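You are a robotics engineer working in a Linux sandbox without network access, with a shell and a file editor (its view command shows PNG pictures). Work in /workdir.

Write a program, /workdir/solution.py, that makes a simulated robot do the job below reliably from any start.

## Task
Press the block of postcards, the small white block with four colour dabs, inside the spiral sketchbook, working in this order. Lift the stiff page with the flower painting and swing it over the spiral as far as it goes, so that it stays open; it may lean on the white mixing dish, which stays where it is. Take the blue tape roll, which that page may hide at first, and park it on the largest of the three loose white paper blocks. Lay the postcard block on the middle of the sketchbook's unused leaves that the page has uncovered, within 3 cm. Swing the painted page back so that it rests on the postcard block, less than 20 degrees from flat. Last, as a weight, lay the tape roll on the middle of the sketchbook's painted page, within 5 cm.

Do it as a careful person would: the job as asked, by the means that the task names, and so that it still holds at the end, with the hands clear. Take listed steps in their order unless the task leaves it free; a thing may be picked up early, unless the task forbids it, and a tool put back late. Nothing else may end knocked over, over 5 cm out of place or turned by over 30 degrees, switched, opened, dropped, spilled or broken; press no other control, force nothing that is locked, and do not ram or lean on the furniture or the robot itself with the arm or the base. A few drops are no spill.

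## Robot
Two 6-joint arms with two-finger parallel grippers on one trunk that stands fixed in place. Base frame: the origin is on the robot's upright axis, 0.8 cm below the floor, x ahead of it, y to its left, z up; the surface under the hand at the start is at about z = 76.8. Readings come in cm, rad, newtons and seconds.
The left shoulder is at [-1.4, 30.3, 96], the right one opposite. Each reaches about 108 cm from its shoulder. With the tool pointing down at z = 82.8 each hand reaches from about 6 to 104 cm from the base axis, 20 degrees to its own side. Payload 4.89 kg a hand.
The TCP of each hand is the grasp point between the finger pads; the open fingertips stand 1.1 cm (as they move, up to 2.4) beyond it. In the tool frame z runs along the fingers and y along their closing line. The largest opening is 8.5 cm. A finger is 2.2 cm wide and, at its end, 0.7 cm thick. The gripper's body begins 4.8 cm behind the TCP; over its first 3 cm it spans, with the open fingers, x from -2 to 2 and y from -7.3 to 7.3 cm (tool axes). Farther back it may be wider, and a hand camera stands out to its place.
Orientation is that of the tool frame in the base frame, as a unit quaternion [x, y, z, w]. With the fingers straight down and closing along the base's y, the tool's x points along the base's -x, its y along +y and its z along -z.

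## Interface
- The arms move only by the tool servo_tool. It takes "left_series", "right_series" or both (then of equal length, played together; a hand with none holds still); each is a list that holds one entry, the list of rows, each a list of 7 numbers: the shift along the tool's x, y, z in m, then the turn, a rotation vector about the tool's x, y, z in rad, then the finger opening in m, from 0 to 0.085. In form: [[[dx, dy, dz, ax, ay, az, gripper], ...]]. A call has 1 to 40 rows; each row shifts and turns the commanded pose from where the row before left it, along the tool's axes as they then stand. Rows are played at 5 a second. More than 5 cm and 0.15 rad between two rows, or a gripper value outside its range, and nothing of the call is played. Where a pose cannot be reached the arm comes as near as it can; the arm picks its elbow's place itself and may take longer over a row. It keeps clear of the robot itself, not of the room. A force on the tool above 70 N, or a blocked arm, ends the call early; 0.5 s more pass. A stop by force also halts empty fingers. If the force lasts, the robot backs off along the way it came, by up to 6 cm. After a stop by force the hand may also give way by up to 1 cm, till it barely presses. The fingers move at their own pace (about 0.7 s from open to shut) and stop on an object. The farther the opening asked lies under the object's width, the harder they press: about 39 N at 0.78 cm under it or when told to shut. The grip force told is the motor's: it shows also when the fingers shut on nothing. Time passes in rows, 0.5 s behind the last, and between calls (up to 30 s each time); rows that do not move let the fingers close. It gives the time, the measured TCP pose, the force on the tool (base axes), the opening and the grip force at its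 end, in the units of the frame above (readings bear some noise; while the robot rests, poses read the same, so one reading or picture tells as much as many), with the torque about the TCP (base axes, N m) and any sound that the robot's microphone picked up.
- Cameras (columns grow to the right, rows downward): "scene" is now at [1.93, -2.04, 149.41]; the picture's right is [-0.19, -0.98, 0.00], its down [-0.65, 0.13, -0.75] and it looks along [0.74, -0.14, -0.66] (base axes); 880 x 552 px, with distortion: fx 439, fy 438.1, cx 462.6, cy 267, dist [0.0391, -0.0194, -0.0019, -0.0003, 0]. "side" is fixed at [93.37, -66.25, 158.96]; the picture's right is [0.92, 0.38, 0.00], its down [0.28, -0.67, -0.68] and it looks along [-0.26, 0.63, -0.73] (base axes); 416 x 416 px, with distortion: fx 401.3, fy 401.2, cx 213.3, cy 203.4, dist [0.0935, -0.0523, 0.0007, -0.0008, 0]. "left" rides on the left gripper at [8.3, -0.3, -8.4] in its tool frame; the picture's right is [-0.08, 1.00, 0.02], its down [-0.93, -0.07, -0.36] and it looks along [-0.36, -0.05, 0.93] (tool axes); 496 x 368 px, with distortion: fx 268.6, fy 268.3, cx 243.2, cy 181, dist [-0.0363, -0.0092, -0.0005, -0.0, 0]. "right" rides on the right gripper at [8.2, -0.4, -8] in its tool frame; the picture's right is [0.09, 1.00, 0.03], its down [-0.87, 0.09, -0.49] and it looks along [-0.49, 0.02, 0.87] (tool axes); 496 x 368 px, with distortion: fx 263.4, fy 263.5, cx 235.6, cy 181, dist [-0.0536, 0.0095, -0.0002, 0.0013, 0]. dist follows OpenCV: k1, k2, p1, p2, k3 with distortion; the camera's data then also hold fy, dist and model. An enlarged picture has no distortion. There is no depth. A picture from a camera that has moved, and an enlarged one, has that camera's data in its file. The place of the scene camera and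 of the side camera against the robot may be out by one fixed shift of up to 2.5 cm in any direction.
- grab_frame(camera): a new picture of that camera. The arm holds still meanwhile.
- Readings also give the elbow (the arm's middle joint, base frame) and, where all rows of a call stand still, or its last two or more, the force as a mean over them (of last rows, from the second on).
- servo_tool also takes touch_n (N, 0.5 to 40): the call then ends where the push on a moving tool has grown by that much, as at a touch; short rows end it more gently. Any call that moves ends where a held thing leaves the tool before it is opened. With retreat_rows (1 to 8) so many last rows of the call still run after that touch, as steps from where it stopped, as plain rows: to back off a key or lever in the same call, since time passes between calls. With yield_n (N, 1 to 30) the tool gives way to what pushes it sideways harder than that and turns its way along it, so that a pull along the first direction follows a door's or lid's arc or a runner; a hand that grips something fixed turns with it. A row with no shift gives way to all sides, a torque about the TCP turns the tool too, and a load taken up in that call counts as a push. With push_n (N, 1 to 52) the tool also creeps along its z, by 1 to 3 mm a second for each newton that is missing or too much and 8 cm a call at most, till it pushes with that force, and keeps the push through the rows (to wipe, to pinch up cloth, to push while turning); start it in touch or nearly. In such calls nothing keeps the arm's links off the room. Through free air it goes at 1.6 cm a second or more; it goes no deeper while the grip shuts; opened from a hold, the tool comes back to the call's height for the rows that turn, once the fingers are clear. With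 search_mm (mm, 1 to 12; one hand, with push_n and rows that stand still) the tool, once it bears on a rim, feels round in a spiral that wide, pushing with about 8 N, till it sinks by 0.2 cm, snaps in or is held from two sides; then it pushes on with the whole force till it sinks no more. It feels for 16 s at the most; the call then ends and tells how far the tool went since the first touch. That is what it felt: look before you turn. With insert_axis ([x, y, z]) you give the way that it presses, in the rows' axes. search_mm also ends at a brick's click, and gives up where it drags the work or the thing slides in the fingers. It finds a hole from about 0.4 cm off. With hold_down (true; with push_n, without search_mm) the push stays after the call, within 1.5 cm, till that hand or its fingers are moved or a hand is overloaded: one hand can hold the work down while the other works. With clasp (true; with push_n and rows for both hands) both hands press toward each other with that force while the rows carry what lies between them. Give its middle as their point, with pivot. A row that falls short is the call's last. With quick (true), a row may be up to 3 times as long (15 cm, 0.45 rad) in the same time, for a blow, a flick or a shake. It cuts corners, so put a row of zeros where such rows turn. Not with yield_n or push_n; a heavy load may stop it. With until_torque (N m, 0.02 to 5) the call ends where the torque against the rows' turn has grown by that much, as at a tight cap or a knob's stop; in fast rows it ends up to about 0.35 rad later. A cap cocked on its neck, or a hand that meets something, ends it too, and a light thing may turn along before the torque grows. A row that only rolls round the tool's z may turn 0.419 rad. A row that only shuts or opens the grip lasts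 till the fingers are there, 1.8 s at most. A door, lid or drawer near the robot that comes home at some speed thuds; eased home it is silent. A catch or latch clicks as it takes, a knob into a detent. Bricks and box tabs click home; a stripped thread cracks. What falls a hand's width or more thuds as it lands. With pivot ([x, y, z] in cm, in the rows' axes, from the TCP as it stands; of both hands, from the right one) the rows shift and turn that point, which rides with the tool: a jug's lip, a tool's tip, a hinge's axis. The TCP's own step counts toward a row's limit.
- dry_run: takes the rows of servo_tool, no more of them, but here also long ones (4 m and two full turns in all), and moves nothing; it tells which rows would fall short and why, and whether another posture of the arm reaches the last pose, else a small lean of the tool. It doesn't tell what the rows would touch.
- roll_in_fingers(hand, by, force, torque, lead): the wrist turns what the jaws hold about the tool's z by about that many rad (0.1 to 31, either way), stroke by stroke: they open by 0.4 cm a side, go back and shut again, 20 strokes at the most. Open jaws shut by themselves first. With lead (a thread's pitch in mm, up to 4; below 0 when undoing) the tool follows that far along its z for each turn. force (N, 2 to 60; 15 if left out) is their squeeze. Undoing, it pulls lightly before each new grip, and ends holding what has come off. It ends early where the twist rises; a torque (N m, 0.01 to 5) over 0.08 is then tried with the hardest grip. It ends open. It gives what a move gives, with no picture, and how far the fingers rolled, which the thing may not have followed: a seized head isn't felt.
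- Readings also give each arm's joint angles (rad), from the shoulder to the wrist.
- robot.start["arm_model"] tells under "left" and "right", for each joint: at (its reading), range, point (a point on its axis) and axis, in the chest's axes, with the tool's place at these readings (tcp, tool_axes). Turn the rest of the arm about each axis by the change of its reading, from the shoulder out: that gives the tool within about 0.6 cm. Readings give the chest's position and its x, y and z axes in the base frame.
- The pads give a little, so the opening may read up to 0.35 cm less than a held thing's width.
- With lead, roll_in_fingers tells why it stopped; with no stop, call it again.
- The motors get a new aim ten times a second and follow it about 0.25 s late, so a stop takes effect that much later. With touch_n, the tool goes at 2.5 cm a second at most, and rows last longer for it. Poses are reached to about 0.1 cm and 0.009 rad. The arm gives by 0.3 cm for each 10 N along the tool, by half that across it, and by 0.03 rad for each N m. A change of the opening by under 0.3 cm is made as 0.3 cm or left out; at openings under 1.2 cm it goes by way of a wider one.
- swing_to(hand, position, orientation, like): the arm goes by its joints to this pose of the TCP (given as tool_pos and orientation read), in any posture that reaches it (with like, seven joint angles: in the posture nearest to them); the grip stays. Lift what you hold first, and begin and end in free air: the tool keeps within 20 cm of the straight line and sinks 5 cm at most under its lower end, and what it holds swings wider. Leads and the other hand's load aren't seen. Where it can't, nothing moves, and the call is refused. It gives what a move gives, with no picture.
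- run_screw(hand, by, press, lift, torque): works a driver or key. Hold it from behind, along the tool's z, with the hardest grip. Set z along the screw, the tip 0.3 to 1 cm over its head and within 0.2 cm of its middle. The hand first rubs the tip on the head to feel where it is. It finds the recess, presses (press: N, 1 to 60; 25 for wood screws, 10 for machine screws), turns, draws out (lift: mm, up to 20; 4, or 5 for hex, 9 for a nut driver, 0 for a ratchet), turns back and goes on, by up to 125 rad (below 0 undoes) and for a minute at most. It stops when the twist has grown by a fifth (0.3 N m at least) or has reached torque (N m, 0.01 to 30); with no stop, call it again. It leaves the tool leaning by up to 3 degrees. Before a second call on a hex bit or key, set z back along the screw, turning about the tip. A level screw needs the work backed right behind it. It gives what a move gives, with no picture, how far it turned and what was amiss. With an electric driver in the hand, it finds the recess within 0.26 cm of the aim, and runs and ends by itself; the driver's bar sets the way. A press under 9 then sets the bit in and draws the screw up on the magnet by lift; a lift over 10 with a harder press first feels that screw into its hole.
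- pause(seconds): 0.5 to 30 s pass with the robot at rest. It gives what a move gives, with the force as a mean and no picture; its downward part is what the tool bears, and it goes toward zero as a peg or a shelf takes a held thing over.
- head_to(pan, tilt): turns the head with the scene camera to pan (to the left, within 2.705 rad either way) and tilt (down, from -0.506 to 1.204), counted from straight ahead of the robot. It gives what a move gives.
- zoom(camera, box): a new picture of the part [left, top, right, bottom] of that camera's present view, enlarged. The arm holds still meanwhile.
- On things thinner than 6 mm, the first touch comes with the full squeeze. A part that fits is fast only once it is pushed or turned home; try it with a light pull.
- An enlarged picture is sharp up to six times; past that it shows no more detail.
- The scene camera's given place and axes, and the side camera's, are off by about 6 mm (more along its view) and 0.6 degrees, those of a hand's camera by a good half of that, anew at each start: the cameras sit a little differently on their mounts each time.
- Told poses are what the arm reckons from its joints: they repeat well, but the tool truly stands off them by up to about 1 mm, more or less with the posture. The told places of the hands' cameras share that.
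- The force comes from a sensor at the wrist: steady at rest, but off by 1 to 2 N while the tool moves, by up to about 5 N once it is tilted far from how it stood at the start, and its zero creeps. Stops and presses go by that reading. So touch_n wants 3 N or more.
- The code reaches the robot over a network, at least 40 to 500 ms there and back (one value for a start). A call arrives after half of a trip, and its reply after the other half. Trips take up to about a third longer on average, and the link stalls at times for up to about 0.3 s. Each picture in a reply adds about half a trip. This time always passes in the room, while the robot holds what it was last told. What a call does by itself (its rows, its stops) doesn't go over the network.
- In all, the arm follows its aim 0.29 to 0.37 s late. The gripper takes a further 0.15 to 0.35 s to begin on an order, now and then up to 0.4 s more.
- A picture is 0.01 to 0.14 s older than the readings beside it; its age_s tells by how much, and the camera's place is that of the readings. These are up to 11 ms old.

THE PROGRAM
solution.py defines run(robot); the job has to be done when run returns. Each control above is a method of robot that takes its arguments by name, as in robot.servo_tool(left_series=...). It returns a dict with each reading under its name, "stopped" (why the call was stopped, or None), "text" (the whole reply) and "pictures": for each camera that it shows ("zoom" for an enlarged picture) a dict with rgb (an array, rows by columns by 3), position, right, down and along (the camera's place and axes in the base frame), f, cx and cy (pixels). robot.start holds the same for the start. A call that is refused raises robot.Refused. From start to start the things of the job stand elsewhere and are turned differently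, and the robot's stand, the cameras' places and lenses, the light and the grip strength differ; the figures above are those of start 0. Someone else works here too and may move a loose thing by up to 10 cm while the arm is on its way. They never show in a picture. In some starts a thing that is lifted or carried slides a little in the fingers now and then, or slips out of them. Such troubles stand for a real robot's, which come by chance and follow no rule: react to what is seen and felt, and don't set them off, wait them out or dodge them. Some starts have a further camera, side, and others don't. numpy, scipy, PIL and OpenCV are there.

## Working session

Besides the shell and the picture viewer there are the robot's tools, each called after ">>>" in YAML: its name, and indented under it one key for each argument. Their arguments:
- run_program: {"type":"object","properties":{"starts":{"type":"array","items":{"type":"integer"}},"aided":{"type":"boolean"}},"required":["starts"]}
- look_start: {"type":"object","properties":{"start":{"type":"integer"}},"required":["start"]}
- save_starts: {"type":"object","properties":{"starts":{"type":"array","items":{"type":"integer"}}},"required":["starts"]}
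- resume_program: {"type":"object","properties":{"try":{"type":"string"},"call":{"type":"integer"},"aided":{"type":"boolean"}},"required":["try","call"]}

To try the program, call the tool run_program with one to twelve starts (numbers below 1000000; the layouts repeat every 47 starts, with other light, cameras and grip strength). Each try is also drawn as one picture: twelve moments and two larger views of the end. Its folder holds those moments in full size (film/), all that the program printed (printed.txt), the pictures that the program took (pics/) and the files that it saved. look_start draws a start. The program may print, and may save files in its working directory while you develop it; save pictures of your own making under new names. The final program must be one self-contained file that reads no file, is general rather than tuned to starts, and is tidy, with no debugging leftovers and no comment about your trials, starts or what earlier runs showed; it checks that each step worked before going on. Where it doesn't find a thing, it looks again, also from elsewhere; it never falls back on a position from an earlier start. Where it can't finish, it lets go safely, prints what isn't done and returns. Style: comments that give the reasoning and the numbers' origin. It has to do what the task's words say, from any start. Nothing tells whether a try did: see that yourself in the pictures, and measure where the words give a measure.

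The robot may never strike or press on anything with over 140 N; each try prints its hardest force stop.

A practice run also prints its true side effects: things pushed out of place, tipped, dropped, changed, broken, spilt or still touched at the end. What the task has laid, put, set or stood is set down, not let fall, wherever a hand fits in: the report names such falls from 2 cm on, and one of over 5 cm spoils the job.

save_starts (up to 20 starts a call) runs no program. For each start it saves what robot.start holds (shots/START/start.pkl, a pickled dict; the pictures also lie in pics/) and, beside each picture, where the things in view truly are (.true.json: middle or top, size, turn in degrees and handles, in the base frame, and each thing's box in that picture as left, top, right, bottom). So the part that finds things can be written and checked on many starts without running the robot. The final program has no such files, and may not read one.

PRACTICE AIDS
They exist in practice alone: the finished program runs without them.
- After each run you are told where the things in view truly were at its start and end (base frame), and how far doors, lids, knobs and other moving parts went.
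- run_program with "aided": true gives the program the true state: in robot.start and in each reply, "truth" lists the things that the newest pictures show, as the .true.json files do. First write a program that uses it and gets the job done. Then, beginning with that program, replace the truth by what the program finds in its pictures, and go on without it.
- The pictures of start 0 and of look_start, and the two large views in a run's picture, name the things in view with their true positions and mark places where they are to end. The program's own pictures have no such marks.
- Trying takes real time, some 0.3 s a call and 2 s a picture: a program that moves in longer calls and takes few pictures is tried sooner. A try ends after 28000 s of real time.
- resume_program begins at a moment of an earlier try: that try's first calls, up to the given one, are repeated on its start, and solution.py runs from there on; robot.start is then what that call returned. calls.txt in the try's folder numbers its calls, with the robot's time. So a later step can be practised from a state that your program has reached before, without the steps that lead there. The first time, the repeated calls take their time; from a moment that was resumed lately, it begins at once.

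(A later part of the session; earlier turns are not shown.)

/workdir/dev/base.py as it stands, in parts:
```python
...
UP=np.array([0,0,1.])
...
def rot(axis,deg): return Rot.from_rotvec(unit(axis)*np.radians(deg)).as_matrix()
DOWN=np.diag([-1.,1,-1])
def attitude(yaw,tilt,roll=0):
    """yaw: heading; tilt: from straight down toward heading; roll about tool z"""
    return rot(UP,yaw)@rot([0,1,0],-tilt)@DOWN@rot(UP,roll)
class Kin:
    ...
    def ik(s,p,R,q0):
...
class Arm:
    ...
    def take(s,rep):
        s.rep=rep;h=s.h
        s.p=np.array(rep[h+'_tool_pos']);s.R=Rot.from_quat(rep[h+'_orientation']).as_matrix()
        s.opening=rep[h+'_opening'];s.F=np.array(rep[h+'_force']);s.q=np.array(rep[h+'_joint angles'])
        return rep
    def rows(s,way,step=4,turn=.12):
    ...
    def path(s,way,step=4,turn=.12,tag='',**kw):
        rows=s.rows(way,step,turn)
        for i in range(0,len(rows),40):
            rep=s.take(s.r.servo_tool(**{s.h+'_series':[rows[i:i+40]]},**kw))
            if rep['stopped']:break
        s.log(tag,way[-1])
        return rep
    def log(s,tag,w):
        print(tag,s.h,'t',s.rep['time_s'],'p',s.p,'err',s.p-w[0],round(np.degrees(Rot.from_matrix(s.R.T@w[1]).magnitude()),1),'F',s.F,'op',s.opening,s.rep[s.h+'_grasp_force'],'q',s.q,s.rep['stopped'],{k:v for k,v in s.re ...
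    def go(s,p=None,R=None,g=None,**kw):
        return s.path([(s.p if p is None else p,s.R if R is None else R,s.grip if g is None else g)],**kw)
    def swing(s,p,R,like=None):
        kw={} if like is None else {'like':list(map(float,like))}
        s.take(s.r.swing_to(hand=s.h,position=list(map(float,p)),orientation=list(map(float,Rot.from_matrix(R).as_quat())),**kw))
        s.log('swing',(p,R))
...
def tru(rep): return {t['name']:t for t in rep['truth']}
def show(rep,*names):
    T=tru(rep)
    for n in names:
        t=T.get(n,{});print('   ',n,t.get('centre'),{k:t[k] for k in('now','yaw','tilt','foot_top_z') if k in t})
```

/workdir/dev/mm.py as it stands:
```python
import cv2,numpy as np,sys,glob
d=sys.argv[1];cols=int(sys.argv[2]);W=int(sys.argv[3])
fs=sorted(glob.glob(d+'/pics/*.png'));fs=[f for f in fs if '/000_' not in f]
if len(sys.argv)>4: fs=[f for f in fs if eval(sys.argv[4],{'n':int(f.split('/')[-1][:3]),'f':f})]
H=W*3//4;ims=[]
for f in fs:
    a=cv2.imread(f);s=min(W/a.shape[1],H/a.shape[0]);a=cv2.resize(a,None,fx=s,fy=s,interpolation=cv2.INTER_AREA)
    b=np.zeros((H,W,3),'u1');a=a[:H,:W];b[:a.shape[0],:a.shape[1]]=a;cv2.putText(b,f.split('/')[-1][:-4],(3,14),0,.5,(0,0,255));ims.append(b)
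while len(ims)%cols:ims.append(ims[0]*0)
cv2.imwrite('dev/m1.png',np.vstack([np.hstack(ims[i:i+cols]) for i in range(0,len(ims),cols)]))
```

View /workdir/dev/m1.png

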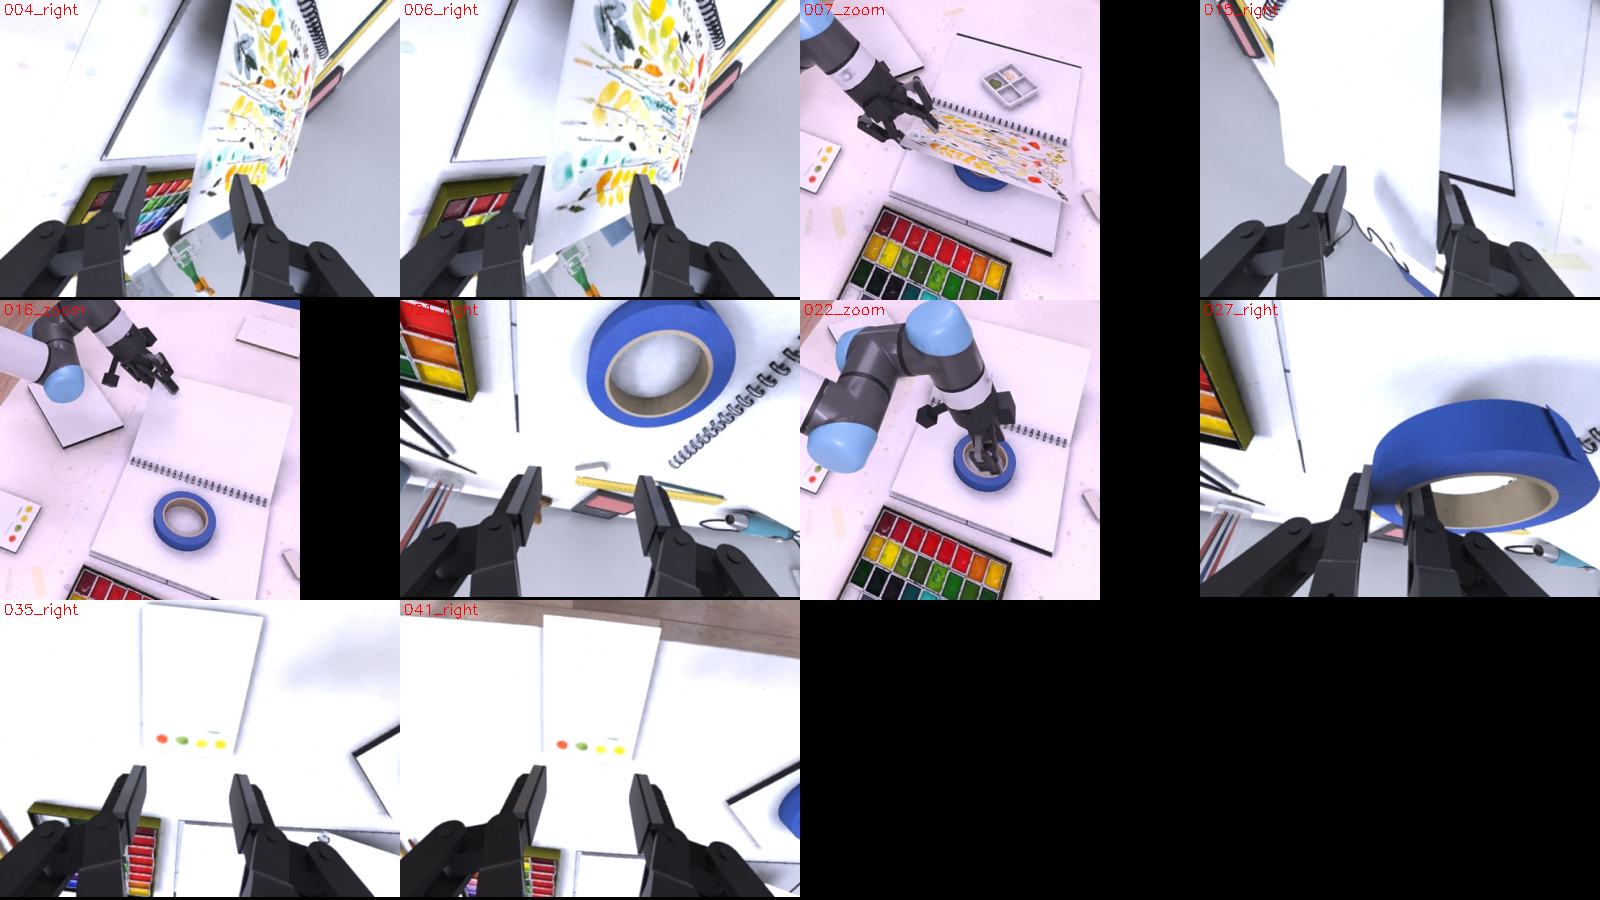

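```bash
cd /workdir; sed -n 22,28p runs/005_start0/calls.txt; cat > dev/e3.py <<'E'
def tipz(g): return np.interp(g,[0,2.2,4.5,6.5,8.5],[2.4,2.4,2.2,1.8,1.1])
def both(L,R,wl,wr,step=4,turn=.12,tag='',**kw):
    a=L.rows(wl,step,turn);b=R.rows(wr,step,turn)
    n=max(len(a),len(b))
    for x in(a,b):
        while len(x)<n:x.append([0]*6+[x[-1][6]])
    rep=L.r.servo_tool(left_series=[a],right_series=[b],**kw);L.take(rep);R.take(rep)
    L.log(tag,wl[-1]);R.log(tag,wr[-1]);show(rep,'postcard block')
    return rep
def run(robot):
    T=tru(robot.grab_frame(camera='side'))
    L=Arm(robot,'left');R=Arm(robot,'right')
    piv=np.array(T['painted page']['pivot']);yaw=T['sketchbook']['yaw']+90;zt=T['sketchbook']['foot_top_z'][0]
    c=np.array(T['postcard block']['centre']);c[2]=zt
    B=rot(UP,T['postcard block']['yaw']+90)
    g=2.2;lean=30
    def pose(s,gap,h):
        A=B@rot([1,0,0],-s*lean)@DOWN
        contact=A@np.array([0,s*g/2,tipz(g)])
        return (c+B@[0,s*(5.25+gap),h]-contact,A,g)
    R.path([pose(-1,3,12)])
    L.path([pose(1,3,12)])
    both(L,R,[pose(1,1.2,1.5)],[pose(-1,1.2,1.5)],step=2,tag='down')
    for a in(L,R):
        a.go(a.p-[0,0,2],step=.2,touch_n=4,tag='touch')
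    zl,zr=L.p[2],R.p[2]
    print('expected',pose(1,0,.35)[0])
    pl,pr=pose(1,0.2,.35),pose(-1,0.2,.35);pl[0][2]=zl+.12;pr[0][2]=zr+.12
    both(L,R,[(L.p+[0,0,.12],L.R),pl],[(R.p+[0,0,.12],R.R),pr],step=.4,tag='close')
    robot.grab_frame(camera='right');robot.grab_frame(camera='left');robot.zoom(camera='scene',box=[420,230,660,400])
    piv_=lambda:list(map(float,R.R.T@((L.p-R.p)/2)))
    rep=both(L,R,[(L.p,L.R)]*4,[(R.p,R.R)]*4,tag='clasp',clasp=True,push_n=8,pivot=piv_());print(rep['text'][-500:])
    d=np.array([0,0,1.5])
    rep=both(L,R,[(L.p+d,L.R)],[(R.p+d,R.R)],step=.4,tag='lift',clasp=True,push_n=8,pivot=piv_());print(rep['text'][-300:])
    robot.grab_frame(camera='right');robot.zoom(camera='scene',box=[420,230,660,400])
    d=np.array(T['sketchbook']['centre'])-c-[9,0.5,0];d[2]=0
    rep=both(L,R,[(L.p+d,L.R)],[(R.p+d,R.R)],step=1,tag='carry',clasp=True,push_n=8,pivot=piv_());print(rep['text'][-300:])
    robot.grab_frame(camera='right');robot.grab_frame(camera='side')
    d=np.array([0,0,-.7])
    rep=both(L,R,[(L.p+d,L.R)],[(R.p+d,R.R)],step=.2,tag='lower',clasp=True,push_n=8,pivot=piv_());print(rep['text'][-300:])
    both(L,R,[(L.p+[0,1,0],L.R),(L.p+[0,2,8],L.R)],[(R.p+[0,-1,0],R.R),(R.p+[0,-2,8],R.R)],step=1,tag='free')
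    robot.grab_frame(camera='right');robot.grab_frame(camera='scene')
E
cat dev/base.py dev/e3.py > solution.py
```

```text
22 31.1 s grab_frame
23 35.1 s servo_tool
24 38.0 s servo_tool
25 39.6 s servo_tool
26 41.0 s servo_tool
27 43.4 s servo_tool
28 43.5 s grab_frame
```

>>> resume_program:
  try: "005_start0"
  call: 26
  aided: true

```text
start 0: the program ran to its end; ended at 72 s after 21 calls; force stops 0; side effects: none; picture: runs/006_start0/film.png
truly, at the start (base frame, cm): painted page middle [93.2, -14.8, 82.9], turned to 28.2 degrees (shut 0.0, open 180.0); masking tape middle [93.0, -15.4, 78.9], turned -91.0 degrees; large paper block middle [62.2, 5.3, 77.4], turned -132.0 degrees; postcard block middle [59.3, -27.2, 77.2], turned -91.0 degrees; sketchbook middle [93.2, -15.9, 77.8], turned -90.0 degrees
truly, at the end (base frame, cm): painted page middle [93.2, 5.1, 81.4], turned to 158.0 degrees (shut 0.0, open 180.0); masking tape middle [62.9, 5.2, 79.2], turned -96.0 degrees; large paper block middle [62.2, 5.3, 77.4], turned -132.0 degrees; postcard block middle [84.5, -16.4, 78.0], turned -91.0 degrees; sketchbook middle [93.3, -15.8, 77.8], turned -90.0 degrees; rose madder paint pan middle [83.2, -33.2, 77.7], turned -93.0 degrees; carmine paint pan middle [86.0, -33.6, 77.7], turned -93.0 degrees; crimson paint pan middle [80.5, -33.2, 77.7], turned -93.0 degrees; vermilion paint pan middle [88.7, -33.5, 77.7], turned -93.0 degrees; red paint pan middle [91.4, -33.7, 77.7], turned -93.0 degrees; scarlet paint pan middle [94.2, -33.9, 77.7], turned -93.0 degrees; lemon yellow paint pan middle [83.0, -37.7, 77.7], turned -93.0 degrees; olive green paint pan middle [85.7, -38.1, 77.7], turned -93.0 degrees; ochre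 yellow paint pan middle [80.3, -37.6, 77.7], turned -93.0 degrees; moss green paint pan middle [88.5, -38.1, 77.7], turned -93.0 degrees; lime green paint pan middle [91.2, -38.2, 77.7], turned -93.0 degrees
truly, parts that move: painted page turns from 0 (shut) to 180 (open) degrees: 28.2 at the start, 28.2 to 158 on the way, 158 at the end; sketchbook cover turns from 0 (shut) to 180 (open) degrees: 180 at the start, 180 to 180 on the way, 180 at the end
92, 0.721]
lift left t 60.5 p [ 59.42 -21.93  81.18] err [-0.04 -0.05 -0.18] 0.2 F [ 0.2  6.3 -1.1] op 2.28 3.2 q [0.59 0.88 0.   1.34 2.52 1.14 0.64] None {}
lift right t 60.5 p [ 59.21 -32.42  81.33] err [-0.02  0.04  0.01] 0.3 F [-0.4 -6.8  0.1] op 2.28 2.8 q [-0.3   0.42  0.    2.05  2.31  1.08 -0.32] None {}
    postcard block [59.4, -27.2, 79.0] {'yaw': -91.0, 'tilt': 1, 'foot_top_z': [78.2, 79.8]}
21]
right_elbow: [22.79, -46.41, 134.8]
left joints allow a turn about the tool's z of: [3.665, -2.269]
right joints allow a turn about the tool's z of: [3.316, -2.618]
chest position: [-0.01, -0.0, 96.0]
chest axes: [[1.0, 0.0, 0.0], [0.0, 1.0, 0.0], [0.0, 0.0, 1.0]]
head pan, tilt: [-0.192, 0.721]
carry left t 67.2 p [ 84.52 -11.24  81.16] err [ 0.1  -0.21 -0.02] 0.3 F [-0.1  6.1 -0.9] op 2.24 3.2 q [0.33 1.23 0.   0.59 1.99 1.08 0.36] None {}
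carry right t 67.2 p [ 84.3  -21.55  81.53] err [ 0.09 -0.03  0.2 ] 0.2 F [-1.  -6.7  0.6] op 2.32 3.2 q [-0.06  0.91  0.    1.18  2.05  1.06 -0.05] None {}
    postcard block [84.5, -16.4, 79.2] {'yaw': -91.0, 'tilt': 3, 'foot_top_z': [78.1, 80.3]}
054]
right_elbow: [39.39, -43.4, 122.2]
left joints allow a turn about the tool's z of: [3.316, -2.618]
right joints allow a turn about the tool's z of: [2.967, -2.967]
chest position: [-0.01, -0.0, 96.0]
chest axes: [[1.0, 0.0, 0.0], [0.0, 1.0, 0.0], [0.0, 0.0, 1.0]]
head pan, tilt: [-0.192, 0.721]
lower left t 69.1 p [ 84.57 -11.32  80.63] err [ 0.05 -0.08  0.17] 0.2 F [-0.4  6.2  0.6] op 2.28 3.1 q [0.33 1.24 0.   0.59 2.   1.08 0.36] None {}
lower right t 69.1 p [ 84.32 -21.51  80.86] err [0.02 0.04 0.03] 0.1 F [-0.5 -6.9  0.5] op 2.32 3.5 q [-0.06  0.92  0.    1.18  2.06  1.06 -0.05] None {}
    postcard block [84.5, -16.4, 78.8] {'yaw': -91.0, 'tilt': 3, 'foot_top_z': [77.6, 79.9]}
52]
right_elbow: [39.71, -43.41, 121.9]
left joints allow a turn about the tool's z of: [3.316, -2.618]
right joints allow a turn about the tool's z of: [2.967, -2.967]
chest position: [-0.01, -0.0, 96.0]
chest axes: [[1.0, 0.0, 0.0], [0.0, 1.0, 0.0], [0.0, 0.0, 1.0]]
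head pan, tilt: [-0.192, 0.721]
free left t 71.9 p [84.42 -9.63 88.62] err [-0.15 -0.31 -0.01] 0.5 F [-0.4 -0.5 -0.9] op 2.16 0.1 q [0.31 1.13 0.   0.6  1.9  1.07 0.34] None {}
free right t 71.9 p [ 84.37 -23.28  88.82] err [ 0.05  0.23 -0.04] 0.4 F [-0.2 -0.1  0.6] op 2.24 0.0 q [-0.09  0.82  0.    1.13  1.91  1.05 -0.08] None {}
    postcard block [84.5, -16.4, 78.0] {'yaw': -91.0, 'tilt': 0, 'foot_top_z': [77.6, 78.4]}
```

```bash
cd /workdir; grep -E ' t [0-9]|^    |^expe' runs/006_start0/printed.txt | cut -c1-150 | head -14; grep -vE ' t [0-9]|^    |^left|^right|^chest|^head' runs/006_start0/printed.txt;  python3 dev/mm.py runs/006_start0 3 500
```

```text
 right t 43.9 p [ 59.15 -35.69  91.54] err [-0.    0.01  0.11] 0.4 F [0.1 0.3 0.7] op 2.2 0.0 q [-0.36  0.23  0.    1.97  2.01  1.08 -0.39] None {}
 left t 48.6 p [ 59.39 -18.72  91.44] err [-0.06 -0.02  0.01] 0.3 F [-0.7 -0.2 -0.3] op 2.2 0.2 q [0.55 0.7  0.   1.38 2.36 1.13 0.59] None {}
down left t 50.6 p [ 59.49 -20.53  80.97] err [ 0.07 -0.03  0.04] 0.1 F [-0.2 -0.6  0.1] op 2.2 0.0 q [0.57 0.86 0.   1.39 2.55 1.13 0.62] None {}
down right t 50.6 p [ 59.14 -33.92  80.9 ] err [-0.04 -0.02 -0.03] 0.3 F [ 0.3 -0.3  1.1] op 2.2 0.1 q [-0.33  0.43  0.    2.06  2.3   1.08 -0.36] Non
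    postcard block [59.3, -27.2, 77.2] {'yaw': -91.0, 'tilt': 0, 'foot_top_z': [76.8, 77.6]}
touch left t 53.0 p [ 59.49 -20.53  79.71] err [0.   0.   0.74] 0.1 F [-0.5 -0.8  0.6] op 2.2 0.0 q [0.57 0.88 0.   1.39 2.57 1.13 0.62] stopped in ro
touch right t 55.3 p [ 59.12 -33.91  79.7 ] err [-0.02  0.01  0.8 ] 0.2 F [0.3 0.7 2.5] op 2.2 0.0 q [-0.33  0.45  0.    2.06  2.33  1.08 -0.36] stopp
expected [ 59.4  -21.7   79.78]
close left t 56.9 p [ 59.43 -21.51  79.84] err [ 0.03 -0.01  0.01] 0.2 F [-0.3 -0.5 -0.6] op 2.2 0.1 q [0.58 0.89 0.   1.36 2.56 1.13 0.64] None {}
close right t 56.9 p [ 59.2  -32.88  79.8 ] err [-0.    0.02 -0.02] 0.3 F [ 0.1 -0.6  1. ] op 2.2 0.1 q [-0.31  0.45  0.    2.06  2.35  1.07 -0.34] No
    postcard block [59.3, -27.2, 77.2] {'yaw': -91.0, 'tilt': 0, 'foot_top_z': [76.8, 77.6]}
clasp left t 59.0 p [ 59.46 -21.88  79.86] err [ 0.03 -0.37  0.02] 0.6 F [-0.7  9.6  1.3] op 2.32 4.5 q [0.59 0.9  0.   1.35 2.54 1.14 0.64] None {}
clasp right t 59.0 p [ 59.23 -32.46  79.82] err [0.03 0.42 0.02] 0.5 F [ 0.2 -8.8  0.2] op 2.32 4.6 q [-0.3   0.45  0.    2.06  2.35  1.08 -0.32] None
    postcard block [59.4, -27.2, 77.4] {'yaw': -91.0, 'tilt': 1, 'foot_top_z': [76.8, 77.9]}
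expected [ 59.4  -21.7   79.78]
rce: [0.2, -8.8, 0.2]
21]
054]
52]
```

View /workdir/dev/m1.png

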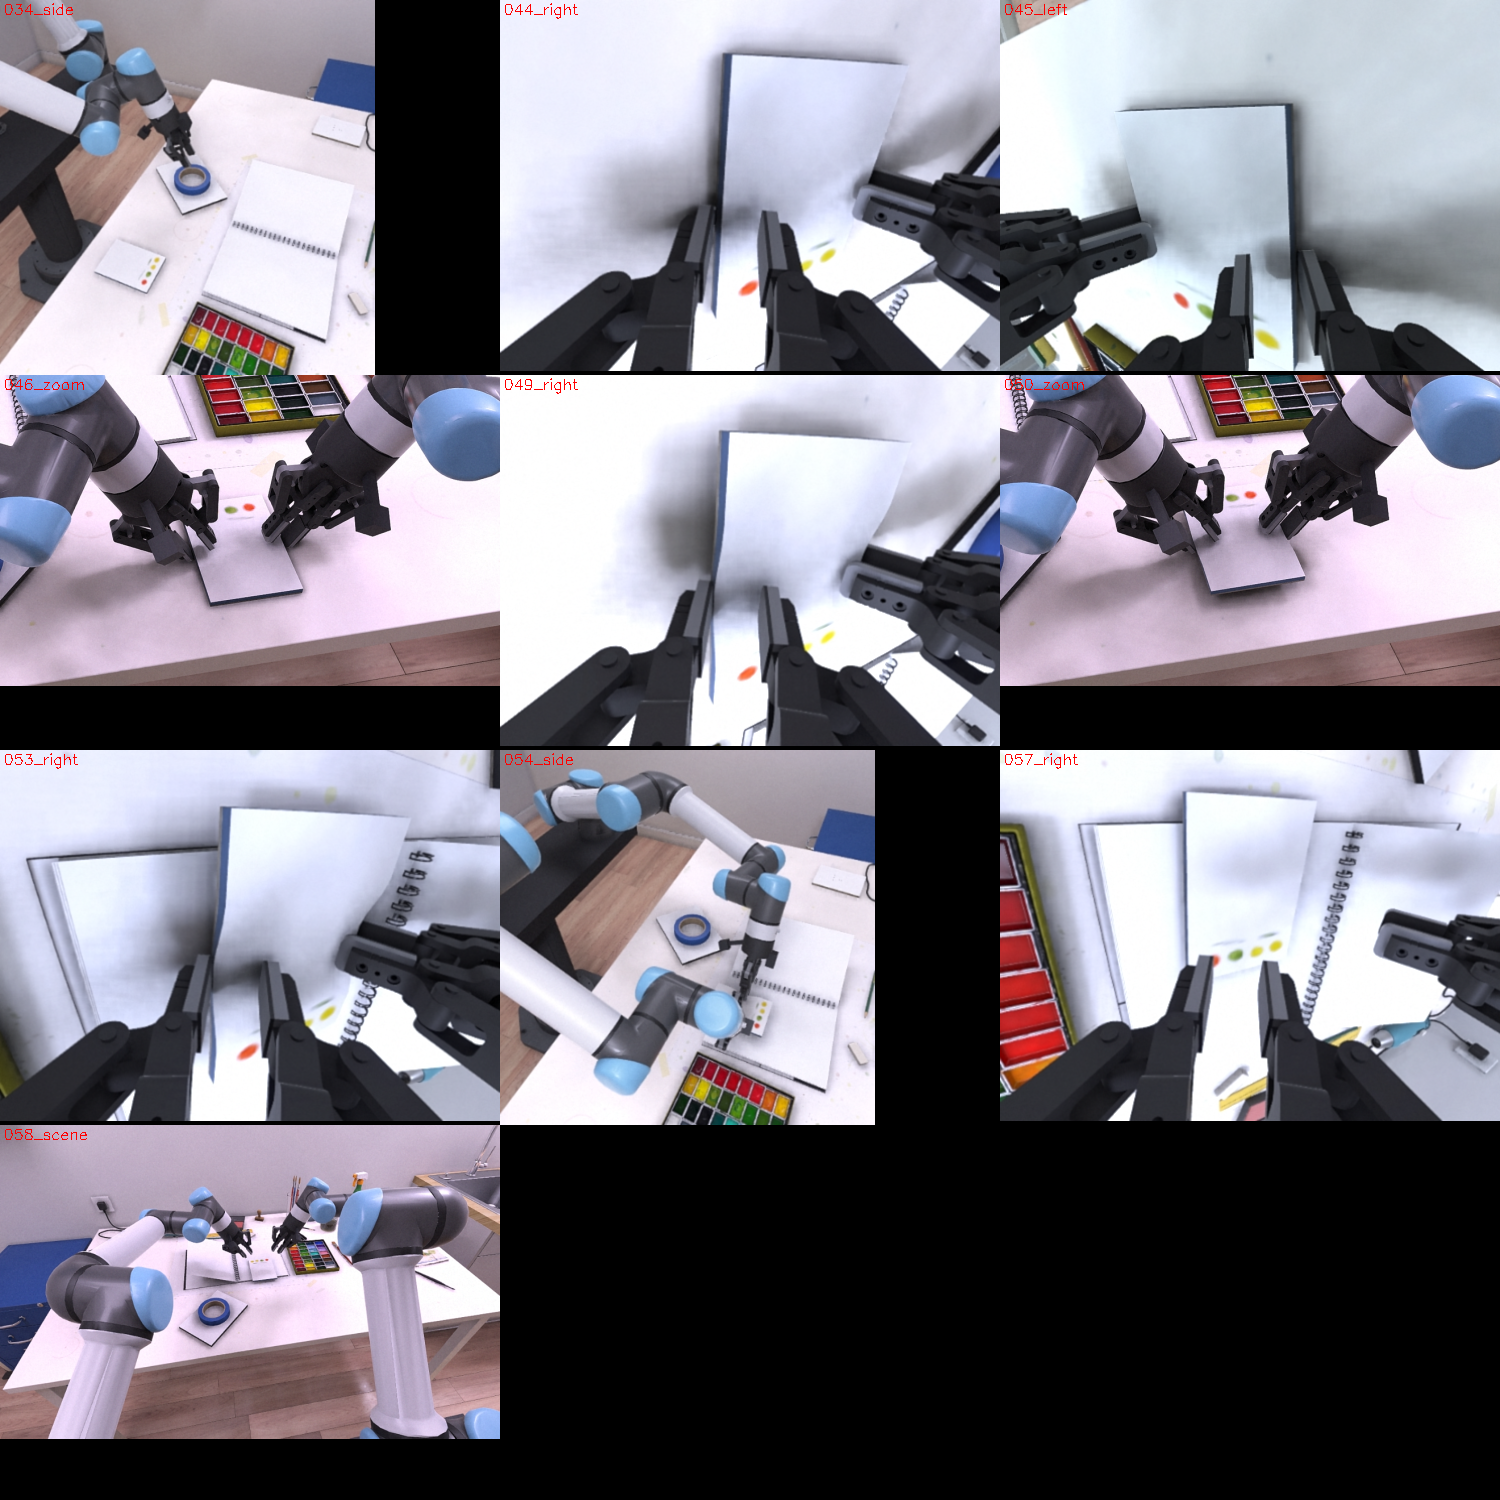

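```bash
cd /workdir; cat runs/006_start0/calls.txt | sed -n 25,40p; python3 - <<'E'
s=open('dev/e3.py').read()
head=s[:s.index('def run')]
open('dev/base.py','a').write(head)
open('dev/e4.py','w').write('''
def run(robot):
    L=Arm(robot,'left');R=Arm(robot,'right');L.grip=R.grip=2.2
    robot.grab_frame(camera='side')
    piv_=lambda:list(map(float,R.R.T@((L.p-R.p)/2)))
    both(L,R,[(L.p,L.R)]*8,[(R.p,R.R)]*8,tag='clasp',clasp=True,push_n=2.5,pivot=piv_())
    d=np.array([0,0,1.5])
    both(L,R,[(L.p+d,L.R)],[(R.p+d,R.R)],step=.4,tag='lift',clasp=True,push_n=2.5,pivot=piv_())
    for f in (2.5,4,6,8,3):
        both(L,R,[(L.p,L.R)]*12,[(R.p,R.R)]*12,tag='clasp%s'%f,clasp=True,push_n=f,pivot=piv_())
        robot.grab_frame(camera='right');robot.zoom(camera='scene',box=[470,275,610,365])
''')
E
cat dev/base.py dev/e4.py > solution.py
```

```text
25 39.6 s servo_tool
26 41.0 s servo_tool
27 41.1 s grab_frame
28 43.9 s servo_tool
29 48.6 s servo_tool
30 50.6 s servo_tool
31 53.0 s servo_tool
32 55.3 s servo_tool
33 56.9 s servo_tool
34 57.0 s grab_frame
35 57.1 s grab_frame
36 57.3 s zoom
37 59.0 s servo_tool
38 60.5 s servo_tool
39 60.6 s grab_frame
40 60.8 s zoom
```

>>> resume_program:
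  try: "006_start0"
  call: 33
  aided: true

```text
start 0: the program ran to its end; ended at 78 s after 18 calls; force stops 0; side effects: the hand isn't clear of test block; picture: runs/007_start0/film.png
truly, at the start (base frame, cm): painted page middle [93.2, -14.8, 82.9], turned to 28.2 degrees (shut 0.0, open 180.0); masking tape middle [93.0, -15.4, 78.9], turned -91.0 degrees; large paper block middle [62.2, 5.3, 77.4], turned -132.0 degrees; postcard block middle [59.3, -27.2, 77.2], turned -91.0 degrees; sketchbook middle [93.2, -15.9, 77.8], turned -90.0 degrees
truly, at the end (base frame, cm): painted page middle [93.2, 5.1, 81.4], turned to 158.0 degrees (shut 0.0, open 180.0); masking tape middle [62.9, 5.2, 79.2], turned -96.0 degrees; large paper block middle [62.2, 5.3, 77.4], turned -132.0 degrees; postcard block middle [59.3, -27.3, 77.2], turned -91.0 degrees; sketchbook middle [93.3, -15.8, 77.8], turned -90.0 degrees; crimson paint pan middle [80.5, -33.2, 77.7], turned -93.0 degrees; ochre yellow paint pan middle [80.3, -37.6, 77.7], turned -93.0 degrees; forest green paint pan middle [80.0, -42.1, 77.7], turned -93.0 degrees; rose madder paint pan middle [83.2, -33.2, 77.7], turned -93.0 degrees; lemon yellow paint pan middle [83.0, -37.7, 77.7], turned -93.0 degrees; white paint pan middle [79.8, -46.6, 77.7], turned -93.0 degrees; pine green paint pan middle [82.8, -42.4, 77.7], turned -93.0 degrees; carmine paint pan middle [86.0, -33.6, 77.7], turned -93.0 degrees; olive green paint pan middle [85.7, -38.1, 77.7], turned -93.0 degrees; blue grey paint pan middle [82.5, -46.9, 77.7], turned -93.0 degrees; black paint pan middle [85.5, -42.6, 77.7], turned -93.0 degrees
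truly, parts that move: painted page turns from 0 (shut) to 180 (open) degrees: 28.2 at the start, 28.2 to 158 on the way, 158 at the end; sketchbook cover turns from 0 (shut) to 180 (open) degrees: 180 at the start, 180 to 180 on the way, 180 at the end
.07 -0.33] None {}
    postcard block [59.3, -27.2, 77.2] {'yaw': -91.0, 'tilt': 0, 'foot_top_z': [76.8, 77.6]}
lift left t 61.0 p [ 59.34 -21.84  81.26] err [-0.01  0.01 -0.09] 0.0 F [ 0.1  1.9 -1. ] op 2.24 1.3 q [0.59 0.88 0.   1.35 2.53 1.14 0.64] None {}
lift right t 61.0 p [ 59.22 -32.56  81.33] err [0.02 0.01 0.02] 0.2 F [-0.1 -2.8  0.2] op 2.24 0.8 q [-0.3   0.42  0.    2.05  2.31  1.07 -0.33] None {}
    postcard block [59.3, -27.2, 78.5] {'yaw': -91.0, 'tilt': 1, 'foot_top_z': [77.9, 79.2]}
clasp2.5 left t 64.2 p [ 59.35 -21.84  81.27] err [0.01 0.   0.01] 0.0 F [ 0.   1.8 -0.8] op 2.24 1.3 q [0.59 0.88 0.   1.35 2.53 1.14 0.64] None {}
clasp2.5 right t 64.2 p [ 59.23 -32.56  81.34] err [0.01 0.   0.01] 0.0 F [-0.4 -3.1  0.1] op 2.24 1.3 q [-0.3   0.42  0.    2.05  2.31  1.07 -0.33] None {}
    postcard block [59.3, -27.2, 78.5] {'yaw': -91.0, 'tilt': 1, 'foot_top_z': [77.9, 79.2]}
clasp4 left t 67.7 p [ 59.34 -21.86  81.27] err [-0.01 -0.02  0.  ] 0.1 F [ 0.  4. -1.] op 2.28 2.4 q [0.59 0.88 0.   1.35 2.53 1.14 0.64] None {}
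clasp4 right t 67.7 p [ 59.2  -32.51  81.38] err [-0.03  0.05  0.04] 0.1 F [-0.3 -5.1 -0.1] op 2.24 2.4 q [-0.3   0.42  0.    2.05  2.31  1.08 -0.33] None {}
    postcard block [59.3, -27.2, 78.4] {'yaw': -91.0, 'tilt': 1, 'foot_top_z': [77.7, 79.2]}
clasp6 left t 71.1 p [ 59.42 -22.03  81.15] err [ 0.08 -0.17 -0.12] 0.2 F [-0.3  4.7 -1.4] op 2.28 2.8 q [0.59 0.88 0.   1.34 2.52 1.14 0.64] None {}
clasp6 right t 71.1 p [ 59.23 -32.43  81.34] err [ 0.03  0.08 -0.04] 0.2 F [ 0.  -5.7  0.4] op 2.28 3.1 q [-0.3   0.42  0.    2.05  2.31  1.08 -0.32] None {}
    postcard block [59.3, -27.3, 78.0] {'yaw': -91.0, 'tilt': 2, 'foot_top_z': [76.8, 79.2]}
clasp8 left t 74.6 p [ 59.3  -24.39  81.32] err [-0.12 -2.36  0.17] 0.5 F [-0.4  1.8 -0.4] op 2.2 0.0 q [0.62 0.91 0.   1.28 2.51 1.15 0.67] None {}
clasp8 right t 74.6 p [ 59.24 -30.03  81.32] err [ 0.01  2.4  -0.02] 0.3 F [-0.4 -2.4  0.6] op 2.16 0.1 q [-0.26  0.42  0.    2.06  2.34  1.07 -0.28] None {}
    postcard block [59.3, -27.3, 77.2] {'yaw': -91.0, 'tilt': 0, 'foot_top_z': [76.8, 77.6]}
clasp3 left t 78.1 p [ 59.34 -24.44  81.35] err [ 0.04 -0.05  0.03] 0.0 F [-0.3  2.1 -0.8] op 2.2 0.1 q [0.62 0.92 0.   1.28 2.51 1.15 0.67] None {}
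clasp3 right t 78.1 p [ 59.27 -29.96  81.37] err [0.03 0.07 0.05] 0.2 F [-0.3 -2.6  1. ] op 2.2 0.0 q [-0.26  0.43  0.    2.06  2.34  1.06 -0.27] None {}
    postcard block [59.3, -27.3, 77.2] {'yaw': -91.0, 'tilt': 0, 'foot_top_z': [76.8, 77.6]}
```

```bash
cd /workdir; python3 dev/mm.py runs/007_start0 2 600 'n<53'
```

```text
(no output)
```

View /workdir/dev/m1.png

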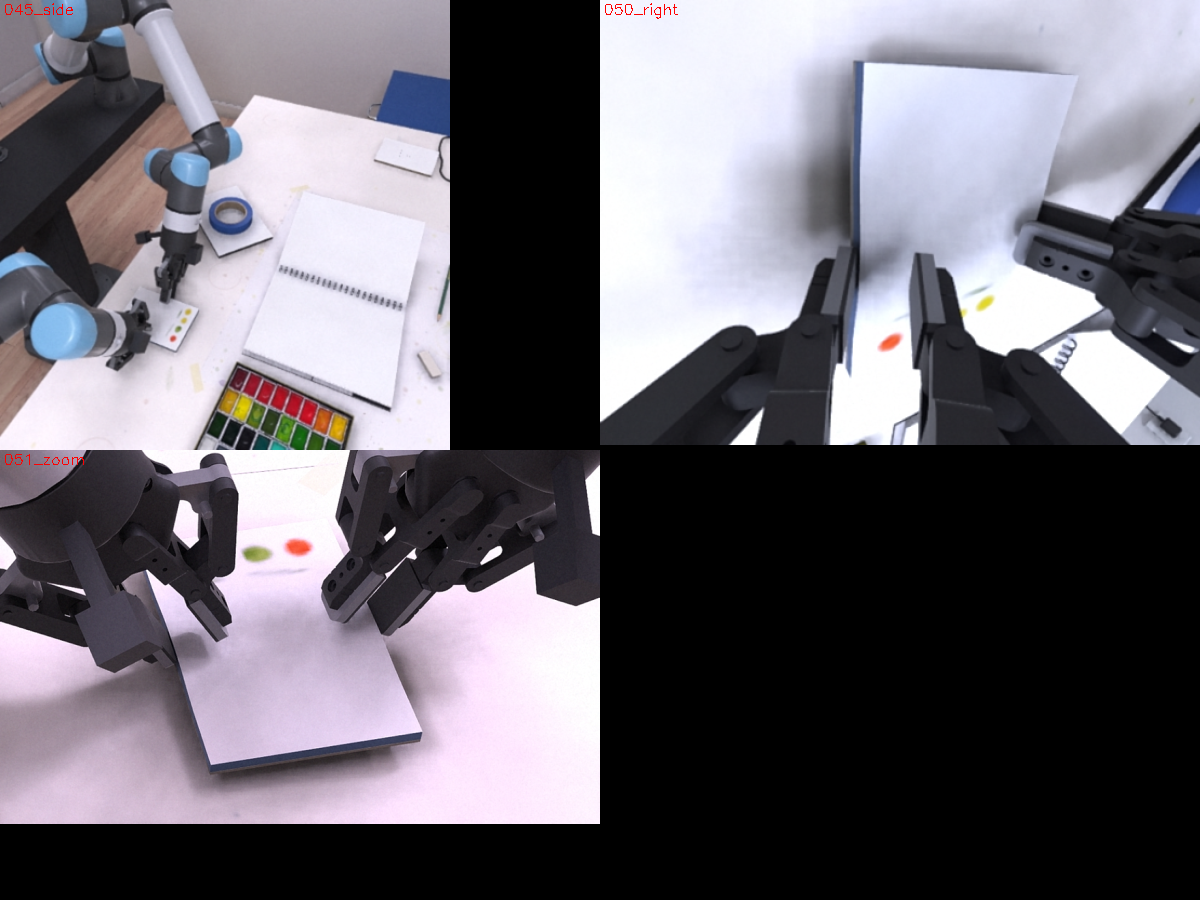

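```bash
cd /workdir; python3 dev/mm.py runs/007_start0 2 620 '52<n<59'
```

```text
(no output)
```

View /workdir/dev/m1.png

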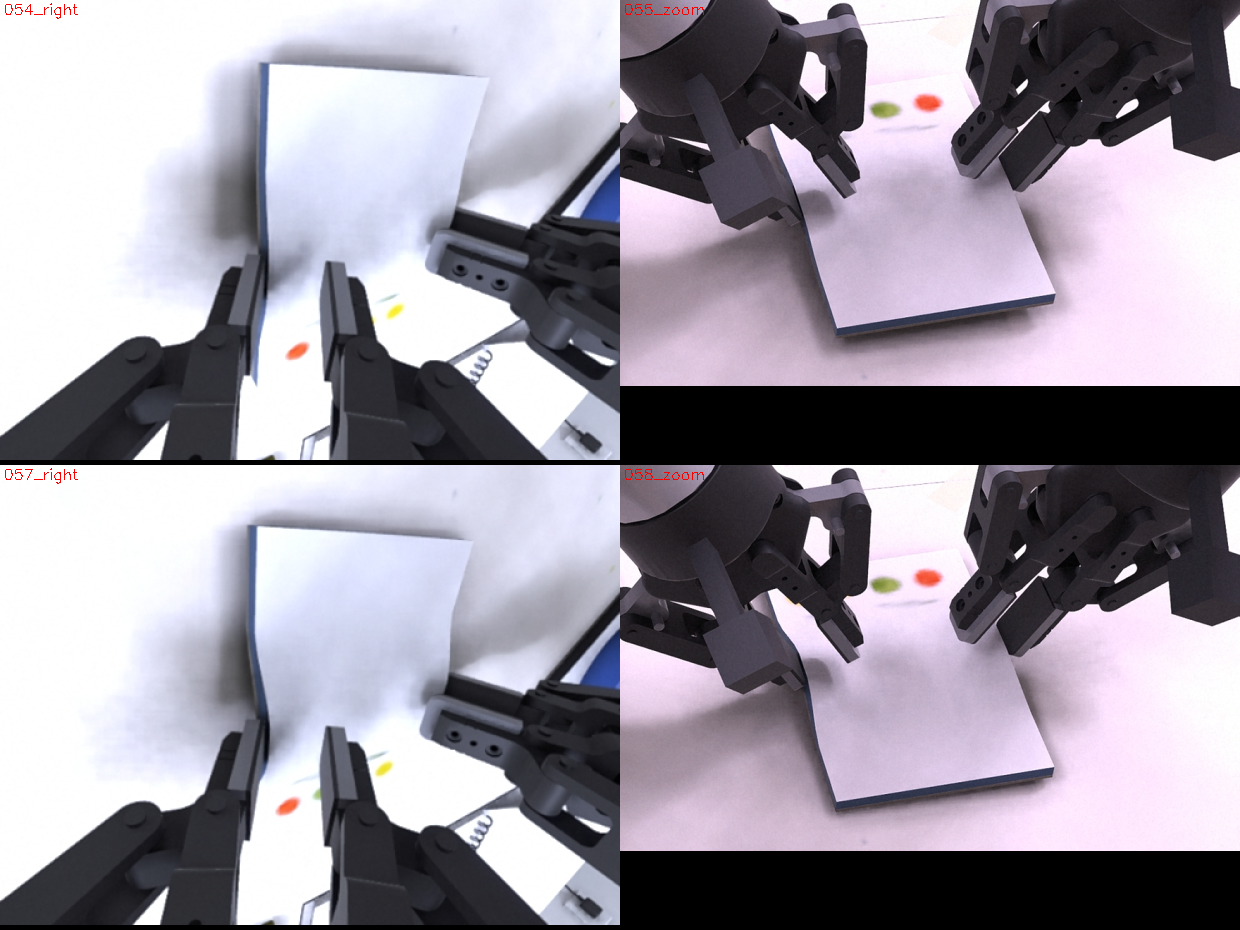

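```bash
cd /workdir; cat > dev/e5.py <<'E'
import re
def run(robot):
    L=Arm(robot,'left');R=Arm(robot,'right')
    L.go([40,45,120])
    k=Kin(robot.start,'right')
    def sweep(a,yaws,roll,tilts):
      first=True
      for x in (38,43):
        for y in (-32,-24,-16,-8,0):
            o=[]
            for yaw in yaws:
                p=np.array([x,y,78.])
                way=[(p+[12,0,10],attitude(yaw,tilts[0],roll))]+[(p,attitude(yaw,t,roll)) for t in tilts]
                rows=a.rows(way,step=999,turn=9)
                rep=robot.dry_run(**{a.h+'_series':[rows]})
                print('RAW',a.h,roll,x,y,yaw,rep['text'].replace('\n','|'),[k for k in rep] if first else '')
                first=False
    R.go(g=3)
    for roll in (90,-90): sweep(R,(0,20,40,60),roll,[20,30,40,50,60,70,80,90])
    s=np.array([0.08,0.5,0,1.8,0.7,-1.57,0.08])
    p=np.array([62,-22,100.]);A=attitude(10,80,180)
    q=k.ik(p,A,s);print(q)
    R.go([60,-30,115]);
    R.swing(p+[0,0,10],A,q)
    R.go(p)
    robot.grab_frame(camera='side');robot.grab_frame(camera='scene')
    for roll in (90,-90): sweep(R,(0,20,40,60),roll,[20,30,40,50,60,70,80,90])
E
cat dev/base.py dev/e5.py > solution.py
```

```text
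(no output)
```

>>> run_program:
  starts: [0]
  aided: true

```text
start 0: the program ran to its end; ended at 29 s after 167 calls; force stops 0; side effects: none; picture: runs/008_start0/film.png
truly, at the start (base frame, cm): painted page middle [93.2, -14.8, 82.9], turned to 28.2 degrees (shut 0.0, open 180.0); masking tape middle [93.0, -15.4, 78.9], turned -91.0 degrees; large paper block middle [62.2, 5.3, 77.4], turned -132.0 degrees; postcard block middle [59.3, -27.2, 77.2], turned -91.0 degrees; sketchbook middle [93.2, -15.9, 77.8], turned -90.0 degrees
truly, at the end (base frame, cm): painted page middle [93.2, -14.8, 82.9], turned to 28.2 degrees (shut 0.0, open 180.0); masking tape middle [93.0, -15.4, 78.9], turned -91.0 degrees; large paper block middle [62.2, 5.3, 77.4], turned -132.0 degrees; postcard block middle [59.3, -27.2, 77.2], turned -91.0 degrees; sketchbook middle [93.2, -15.9, 77.8], turned -90.0 degrees; crimson paint pan middle [80.5, -33.2, 77.7], turned -93.0 degrees; rose madder paint pan middle [83.2, -33.2, 77.7], turned -93.0 degrees; ochre yellow paint pan middle [80.3, -37.6, 77.7], turned -93.0 degrees; lemon yellow paint pan middle [83.0, -37.7, 77.7], turned -93.0 degrees; carmine paint pan middle [86.0, -33.6, 77.7], turned -93.0 degrees; forest green paint pan middle [80.0, -42.1, 77.7], turned -93.0 degrees; olive green paint pan middle [85.7, -38.1, 77.7], turned -93.0 degrees; vermilion paint pan middle [88.7, -33.5, 77.7], turned -93.0 degrees; pine green paint pan middle [82.8, -42.4, 77.7], turned -93.0 degrees; white paint pan middle [79.8, -46.6, 77.7], turned -93.0 degrees; moss green paint pan middle [88.5, -38.1, 77.7], turned -93.0 degrees
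truly, parts that move: painted page turns from 0 (shut) to 180 (open) degrees: 28.2 at the start, 28.2 to 28.2 on the way, 28.2 at the end
ht -90 43 -32 60 every row is in reach 
RAW right -90 43 -24 0 right hand would fall short: row 9 (row 9: the arm would meet the robot's body; short by 0.0 cm and 0.209 rad; no clear posture reaches the last pose from here; it does with the tool turned by [0.0, 0.262, 0.0] rad about the base axes) 
RAW right -90 43 -24 20 right hand would fall short: row 9 (row 9: the arm would meet the robot's body; short by 0.0 cm and 0.227 rad; no clear posture reaches the last pose from here; it does with the tool turned by [-0.087, 0.244, 0.0] rad about the base axes) 
RAW right -90 43 -24 40 every row is in reach 
RAW right -90 43 -24 60 every row is in reach 
RAW right -90 43 -16 0 right hand would fall short: row 9 (row 9: the arm would meet the robot's body; short by 0.0 cm and 0.209 rad; no clear posture reaches the last pose from here; it does with the tool turned by [0.0, 0.262, 0.0] rad about the base axes) 
RAW right -90 43 -16 20 right hand would fall short: row 9 (row 9: the arm would meet the robot's body; short by 0.0 cm and 0.192 rad; no clear posture reaches the last pose from here; it does with the tool turned by [-0.087, 0.244, 0.0] rad about the base axes) 
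RAW right -90 43 -16 40 every row is in reach 
RAW right -90 43 -16 60 every row is in reach 
RAW right -90 43 -8 0 right hand would fall short: row 9 (row 9: the arm would meet the robot's body; short by 0.0 cm and 0.209 rad; no clear posture reaches the last pose from here; it does with the tool turned by [0.0, 0.262, 0.0] rad about the base axes) 
RAW right -90 43 -8 20 right hand would fall short: row 9 (row 9: the arm would meet the robot's body; short by 0.0 cm and 0.192 rad; no clear posture reaches the last pose from here; it does with the tool turned by [-0.087, 0.244, 0.0] rad about the base axes) 
RAW right -90 43 -8 40 every row is in reach 
RAW right -90 43 -8 60 every row is in reach 
RAW right -90 43 0 0 right hand would fall short: row 9 (row 9: the arm would meet the robot's body; short by 0.0 cm and 0.209 rad; no clear posture reaches the last pose from here; it does with the tool turned by [0.0, 0.262, 0.0] rad about the base axes) 
RAW right -90 43 0 20 right hand would fall short: row 9 (row 9: the arm would meet the robot's body; short by 0.0 cm and 0.192 rad; no clear posture reaches the last pose from here; it does with the tool turned by [-0.087, 0.244, 0.0] rad about the base axes) 
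RAW right -90 43 0 40 every row is in reach 
RAW right -90 43 0 60 every row is in reach
```

```bash
cd /workdir; python3 - <<'E'
import re
L=[l for l in open('runs/008_start0/printed.txt')]
print([l[:200] for l in L if not l.startswith('RAW')])
L=[l for l in L if l.startswith('RAW')]
print(L[0][:900])
tl=[0,20,20,30,40,50,60,70,80,90]
for i in range(0,len(L),4):
    o=[]
    for l in L[i:i+4]:
        m=re.search(r'short: rows? (\d+)',l)
        o.append('ok ' if not m else '<%d'%tl[int(m.group(1))]+('b' if 'body' in l else 'j' if 'limit' in l else '?'))
    print(L[i].split()[2:5],o)
E
python3 dev/mm.py runs/008_start0 2 620
```

```text
[' left t 2.8 p [ 39.98  45.04 119.96] err [-0.02  0.04 -0.04] 0.2 F [-0.2 -0.3  0.1] op 8.52 0.0 q [-0.5  -0.41  0.    1.74  1.33  1.57 -0.5 ] None {}\n', ' right t 4.3 p [ 50.13 -25.11 115.87] err [0.01 0.   0.  ] 0.0 F [ 0.5 -0.2 -0.1] op 2.96 0.1 q [ 0.08 -0.09  0.    1.62  1.52  1.57  0.08] None {}\n', '[ 0.07  0.11  0.    2.13  0.49 -1.47 -0.02]\n', ' right t 14.0 p [ 60.   -30.   114.98] err [ 0.    0.   -0.02] 0.2 F [-0.1  0.2  0.1] op 2.96 0.0 q [-0.03  0.11  0.    1.44  1.54  1.57 -0.03] None {}\n', 'swing right t 18.4 p [ 61.97 -21.99 110.01] err [-0.03  0.01  0.01] 0.3 F [-0.1 -0.1 -3.1] op 2.96 0.1 q [ 0.07 -0.03  0.    1.98  0.2  -1.46 -0.02] None {}\n', ' right t 19.8 p [ 62.01 -21.95  99.99] err [ 0.01  0.05 -0.01] 0.2 F [ 0.3 -0.3 -3.5] op 2.96 0.1 q [ 0.07  0.11  0.    2.13  0.5  -1.47 -0.02] None {}\n']
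RAW right 90 38 -32 0 right hand would fall short: row 2, 3, 4, 5, 6, 7, 8, 9 (row 2: the arm would meet the robot's body; short by 2.8 cm and 0.0 rad; no clear posture reaches the last pose from here; it does with the tool turned by [0.0, -0.524, 0.0] rad about the base axes) ['stopped', 'text', 'right hand would fall short', 'truth', 'pictures']

['90', '38', '-32'] ['<20b', '<20b', '<20b', '<30b']
['90', '38', '-24'] ['<40b', '<30b', '<30b', '<30b']
['90', '38', '-16'] ['<60b', '<50b', '<50b', '<50b']
['90', '38', '-8'] ['<60b', '<60b', '<60b', '<70b']
['90', '38', '0'] ['<60b', '<60b', '<60b', '<80?']
['90', '43', '-32'] ['<40b', '<30b', '<40b', 'ok ']
['90', '43', '-24'] ['<60b', '<50b', '<50b', '<50b']
['90', '43', '-16'] ['<60b', '<60b', '<60b', '<60b']
['90', '43', '-8'] ['<60b', '<60b', '<70b', '<80?']
['90', '43', '0'] ['<60b', '<60b', '<80?', '<90?']
['-90', '38', '-32'] ['<20b', '<20b', '<20b', '<30b']
['-90', '38', '-24'] ['<40b', '<30b', '<30b', '<30b']
['-90', '38', '-16'] ['<60b', '<50b', '<50b', '<50b']
['-90', '38', '-8'] ['<60b', '<60b', '<60b', '<70b']
['-90', '38', '0'] ['<60b', '<60b', '<60b', '<80?']
['-90', '43', '-32'] ['<40b', '<30b', '<40b', '<40?']
['-90', '43', '-24'] ['<60b', '<50b', '<50b', '<50b']
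['-90', '43', '-16'] ['<60b', '<60b', '<60b', '<60b']
['-90', '43', '-8'] ['<60b', '<60b', '<70b', '<80?']
['-90', '43', '0'] ['<60b', '<60b', '<80?', '<90?']
['90', '38', '-32'] ['<50b', '<40b', '<50?', '<30?']
['90', '38', '-24'] ['<80b', '<50b', '<60b', '<50?']
['90', '38', '-16'] ['<80b', '<80b', '<90b', 'ok ']
['90', '38', '-8'] ['<80b', '<80b', '<90b', 'ok ']
['90', '38', '0'] ['<80b', '<80b', '<90b', 'ok ']
['90', '43', '-32'] ['<70b', '<60b', '<70?', '<40?']
['90', '43', '-24'] ['<90b', '<90b', 'ok ', '<60?']
['90', '43', '-16'] ['<90b', '<90b', 'ok ', 'ok ']
['90', '43', '-8'] ['<90b', '<90b', 'ok ', 'ok ']
['90', '43', '0'] ['<90b', '<90b', 'ok ', 'ok ']
['-90', '38', '-32'] ['<50b', '<40b', '<50b', '<80b']
['-90', '38', '-24'] ['<80b', '<50b', '<60b', '<80b']
['-90', '38', '-16'] ['<80b', '<80b', '<90b', 'ok ']
['-90', '38', '-8'] ['<80b', '<80b', '<90b', 'ok ']
['-90', '38', '0'] ['<80b', '<80b', '<90b', 'ok ']
['-90', '43', '-32'] ['<70b', '<60b', '<80b', 'ok ']
['-90', '43', '-24'] ['<90b', '<90b', 'ok ', 'ok ']
['-90', '43', '-16'] ['<90b', '<90b', 'ok ', 'ok ']
['-90', '43', '-8'] ['<90b', '<90b', 'ok ', 'ok ']
['-90', '43', '0'] ['<90b', '<90b', 'ok ', 'ok ']
```

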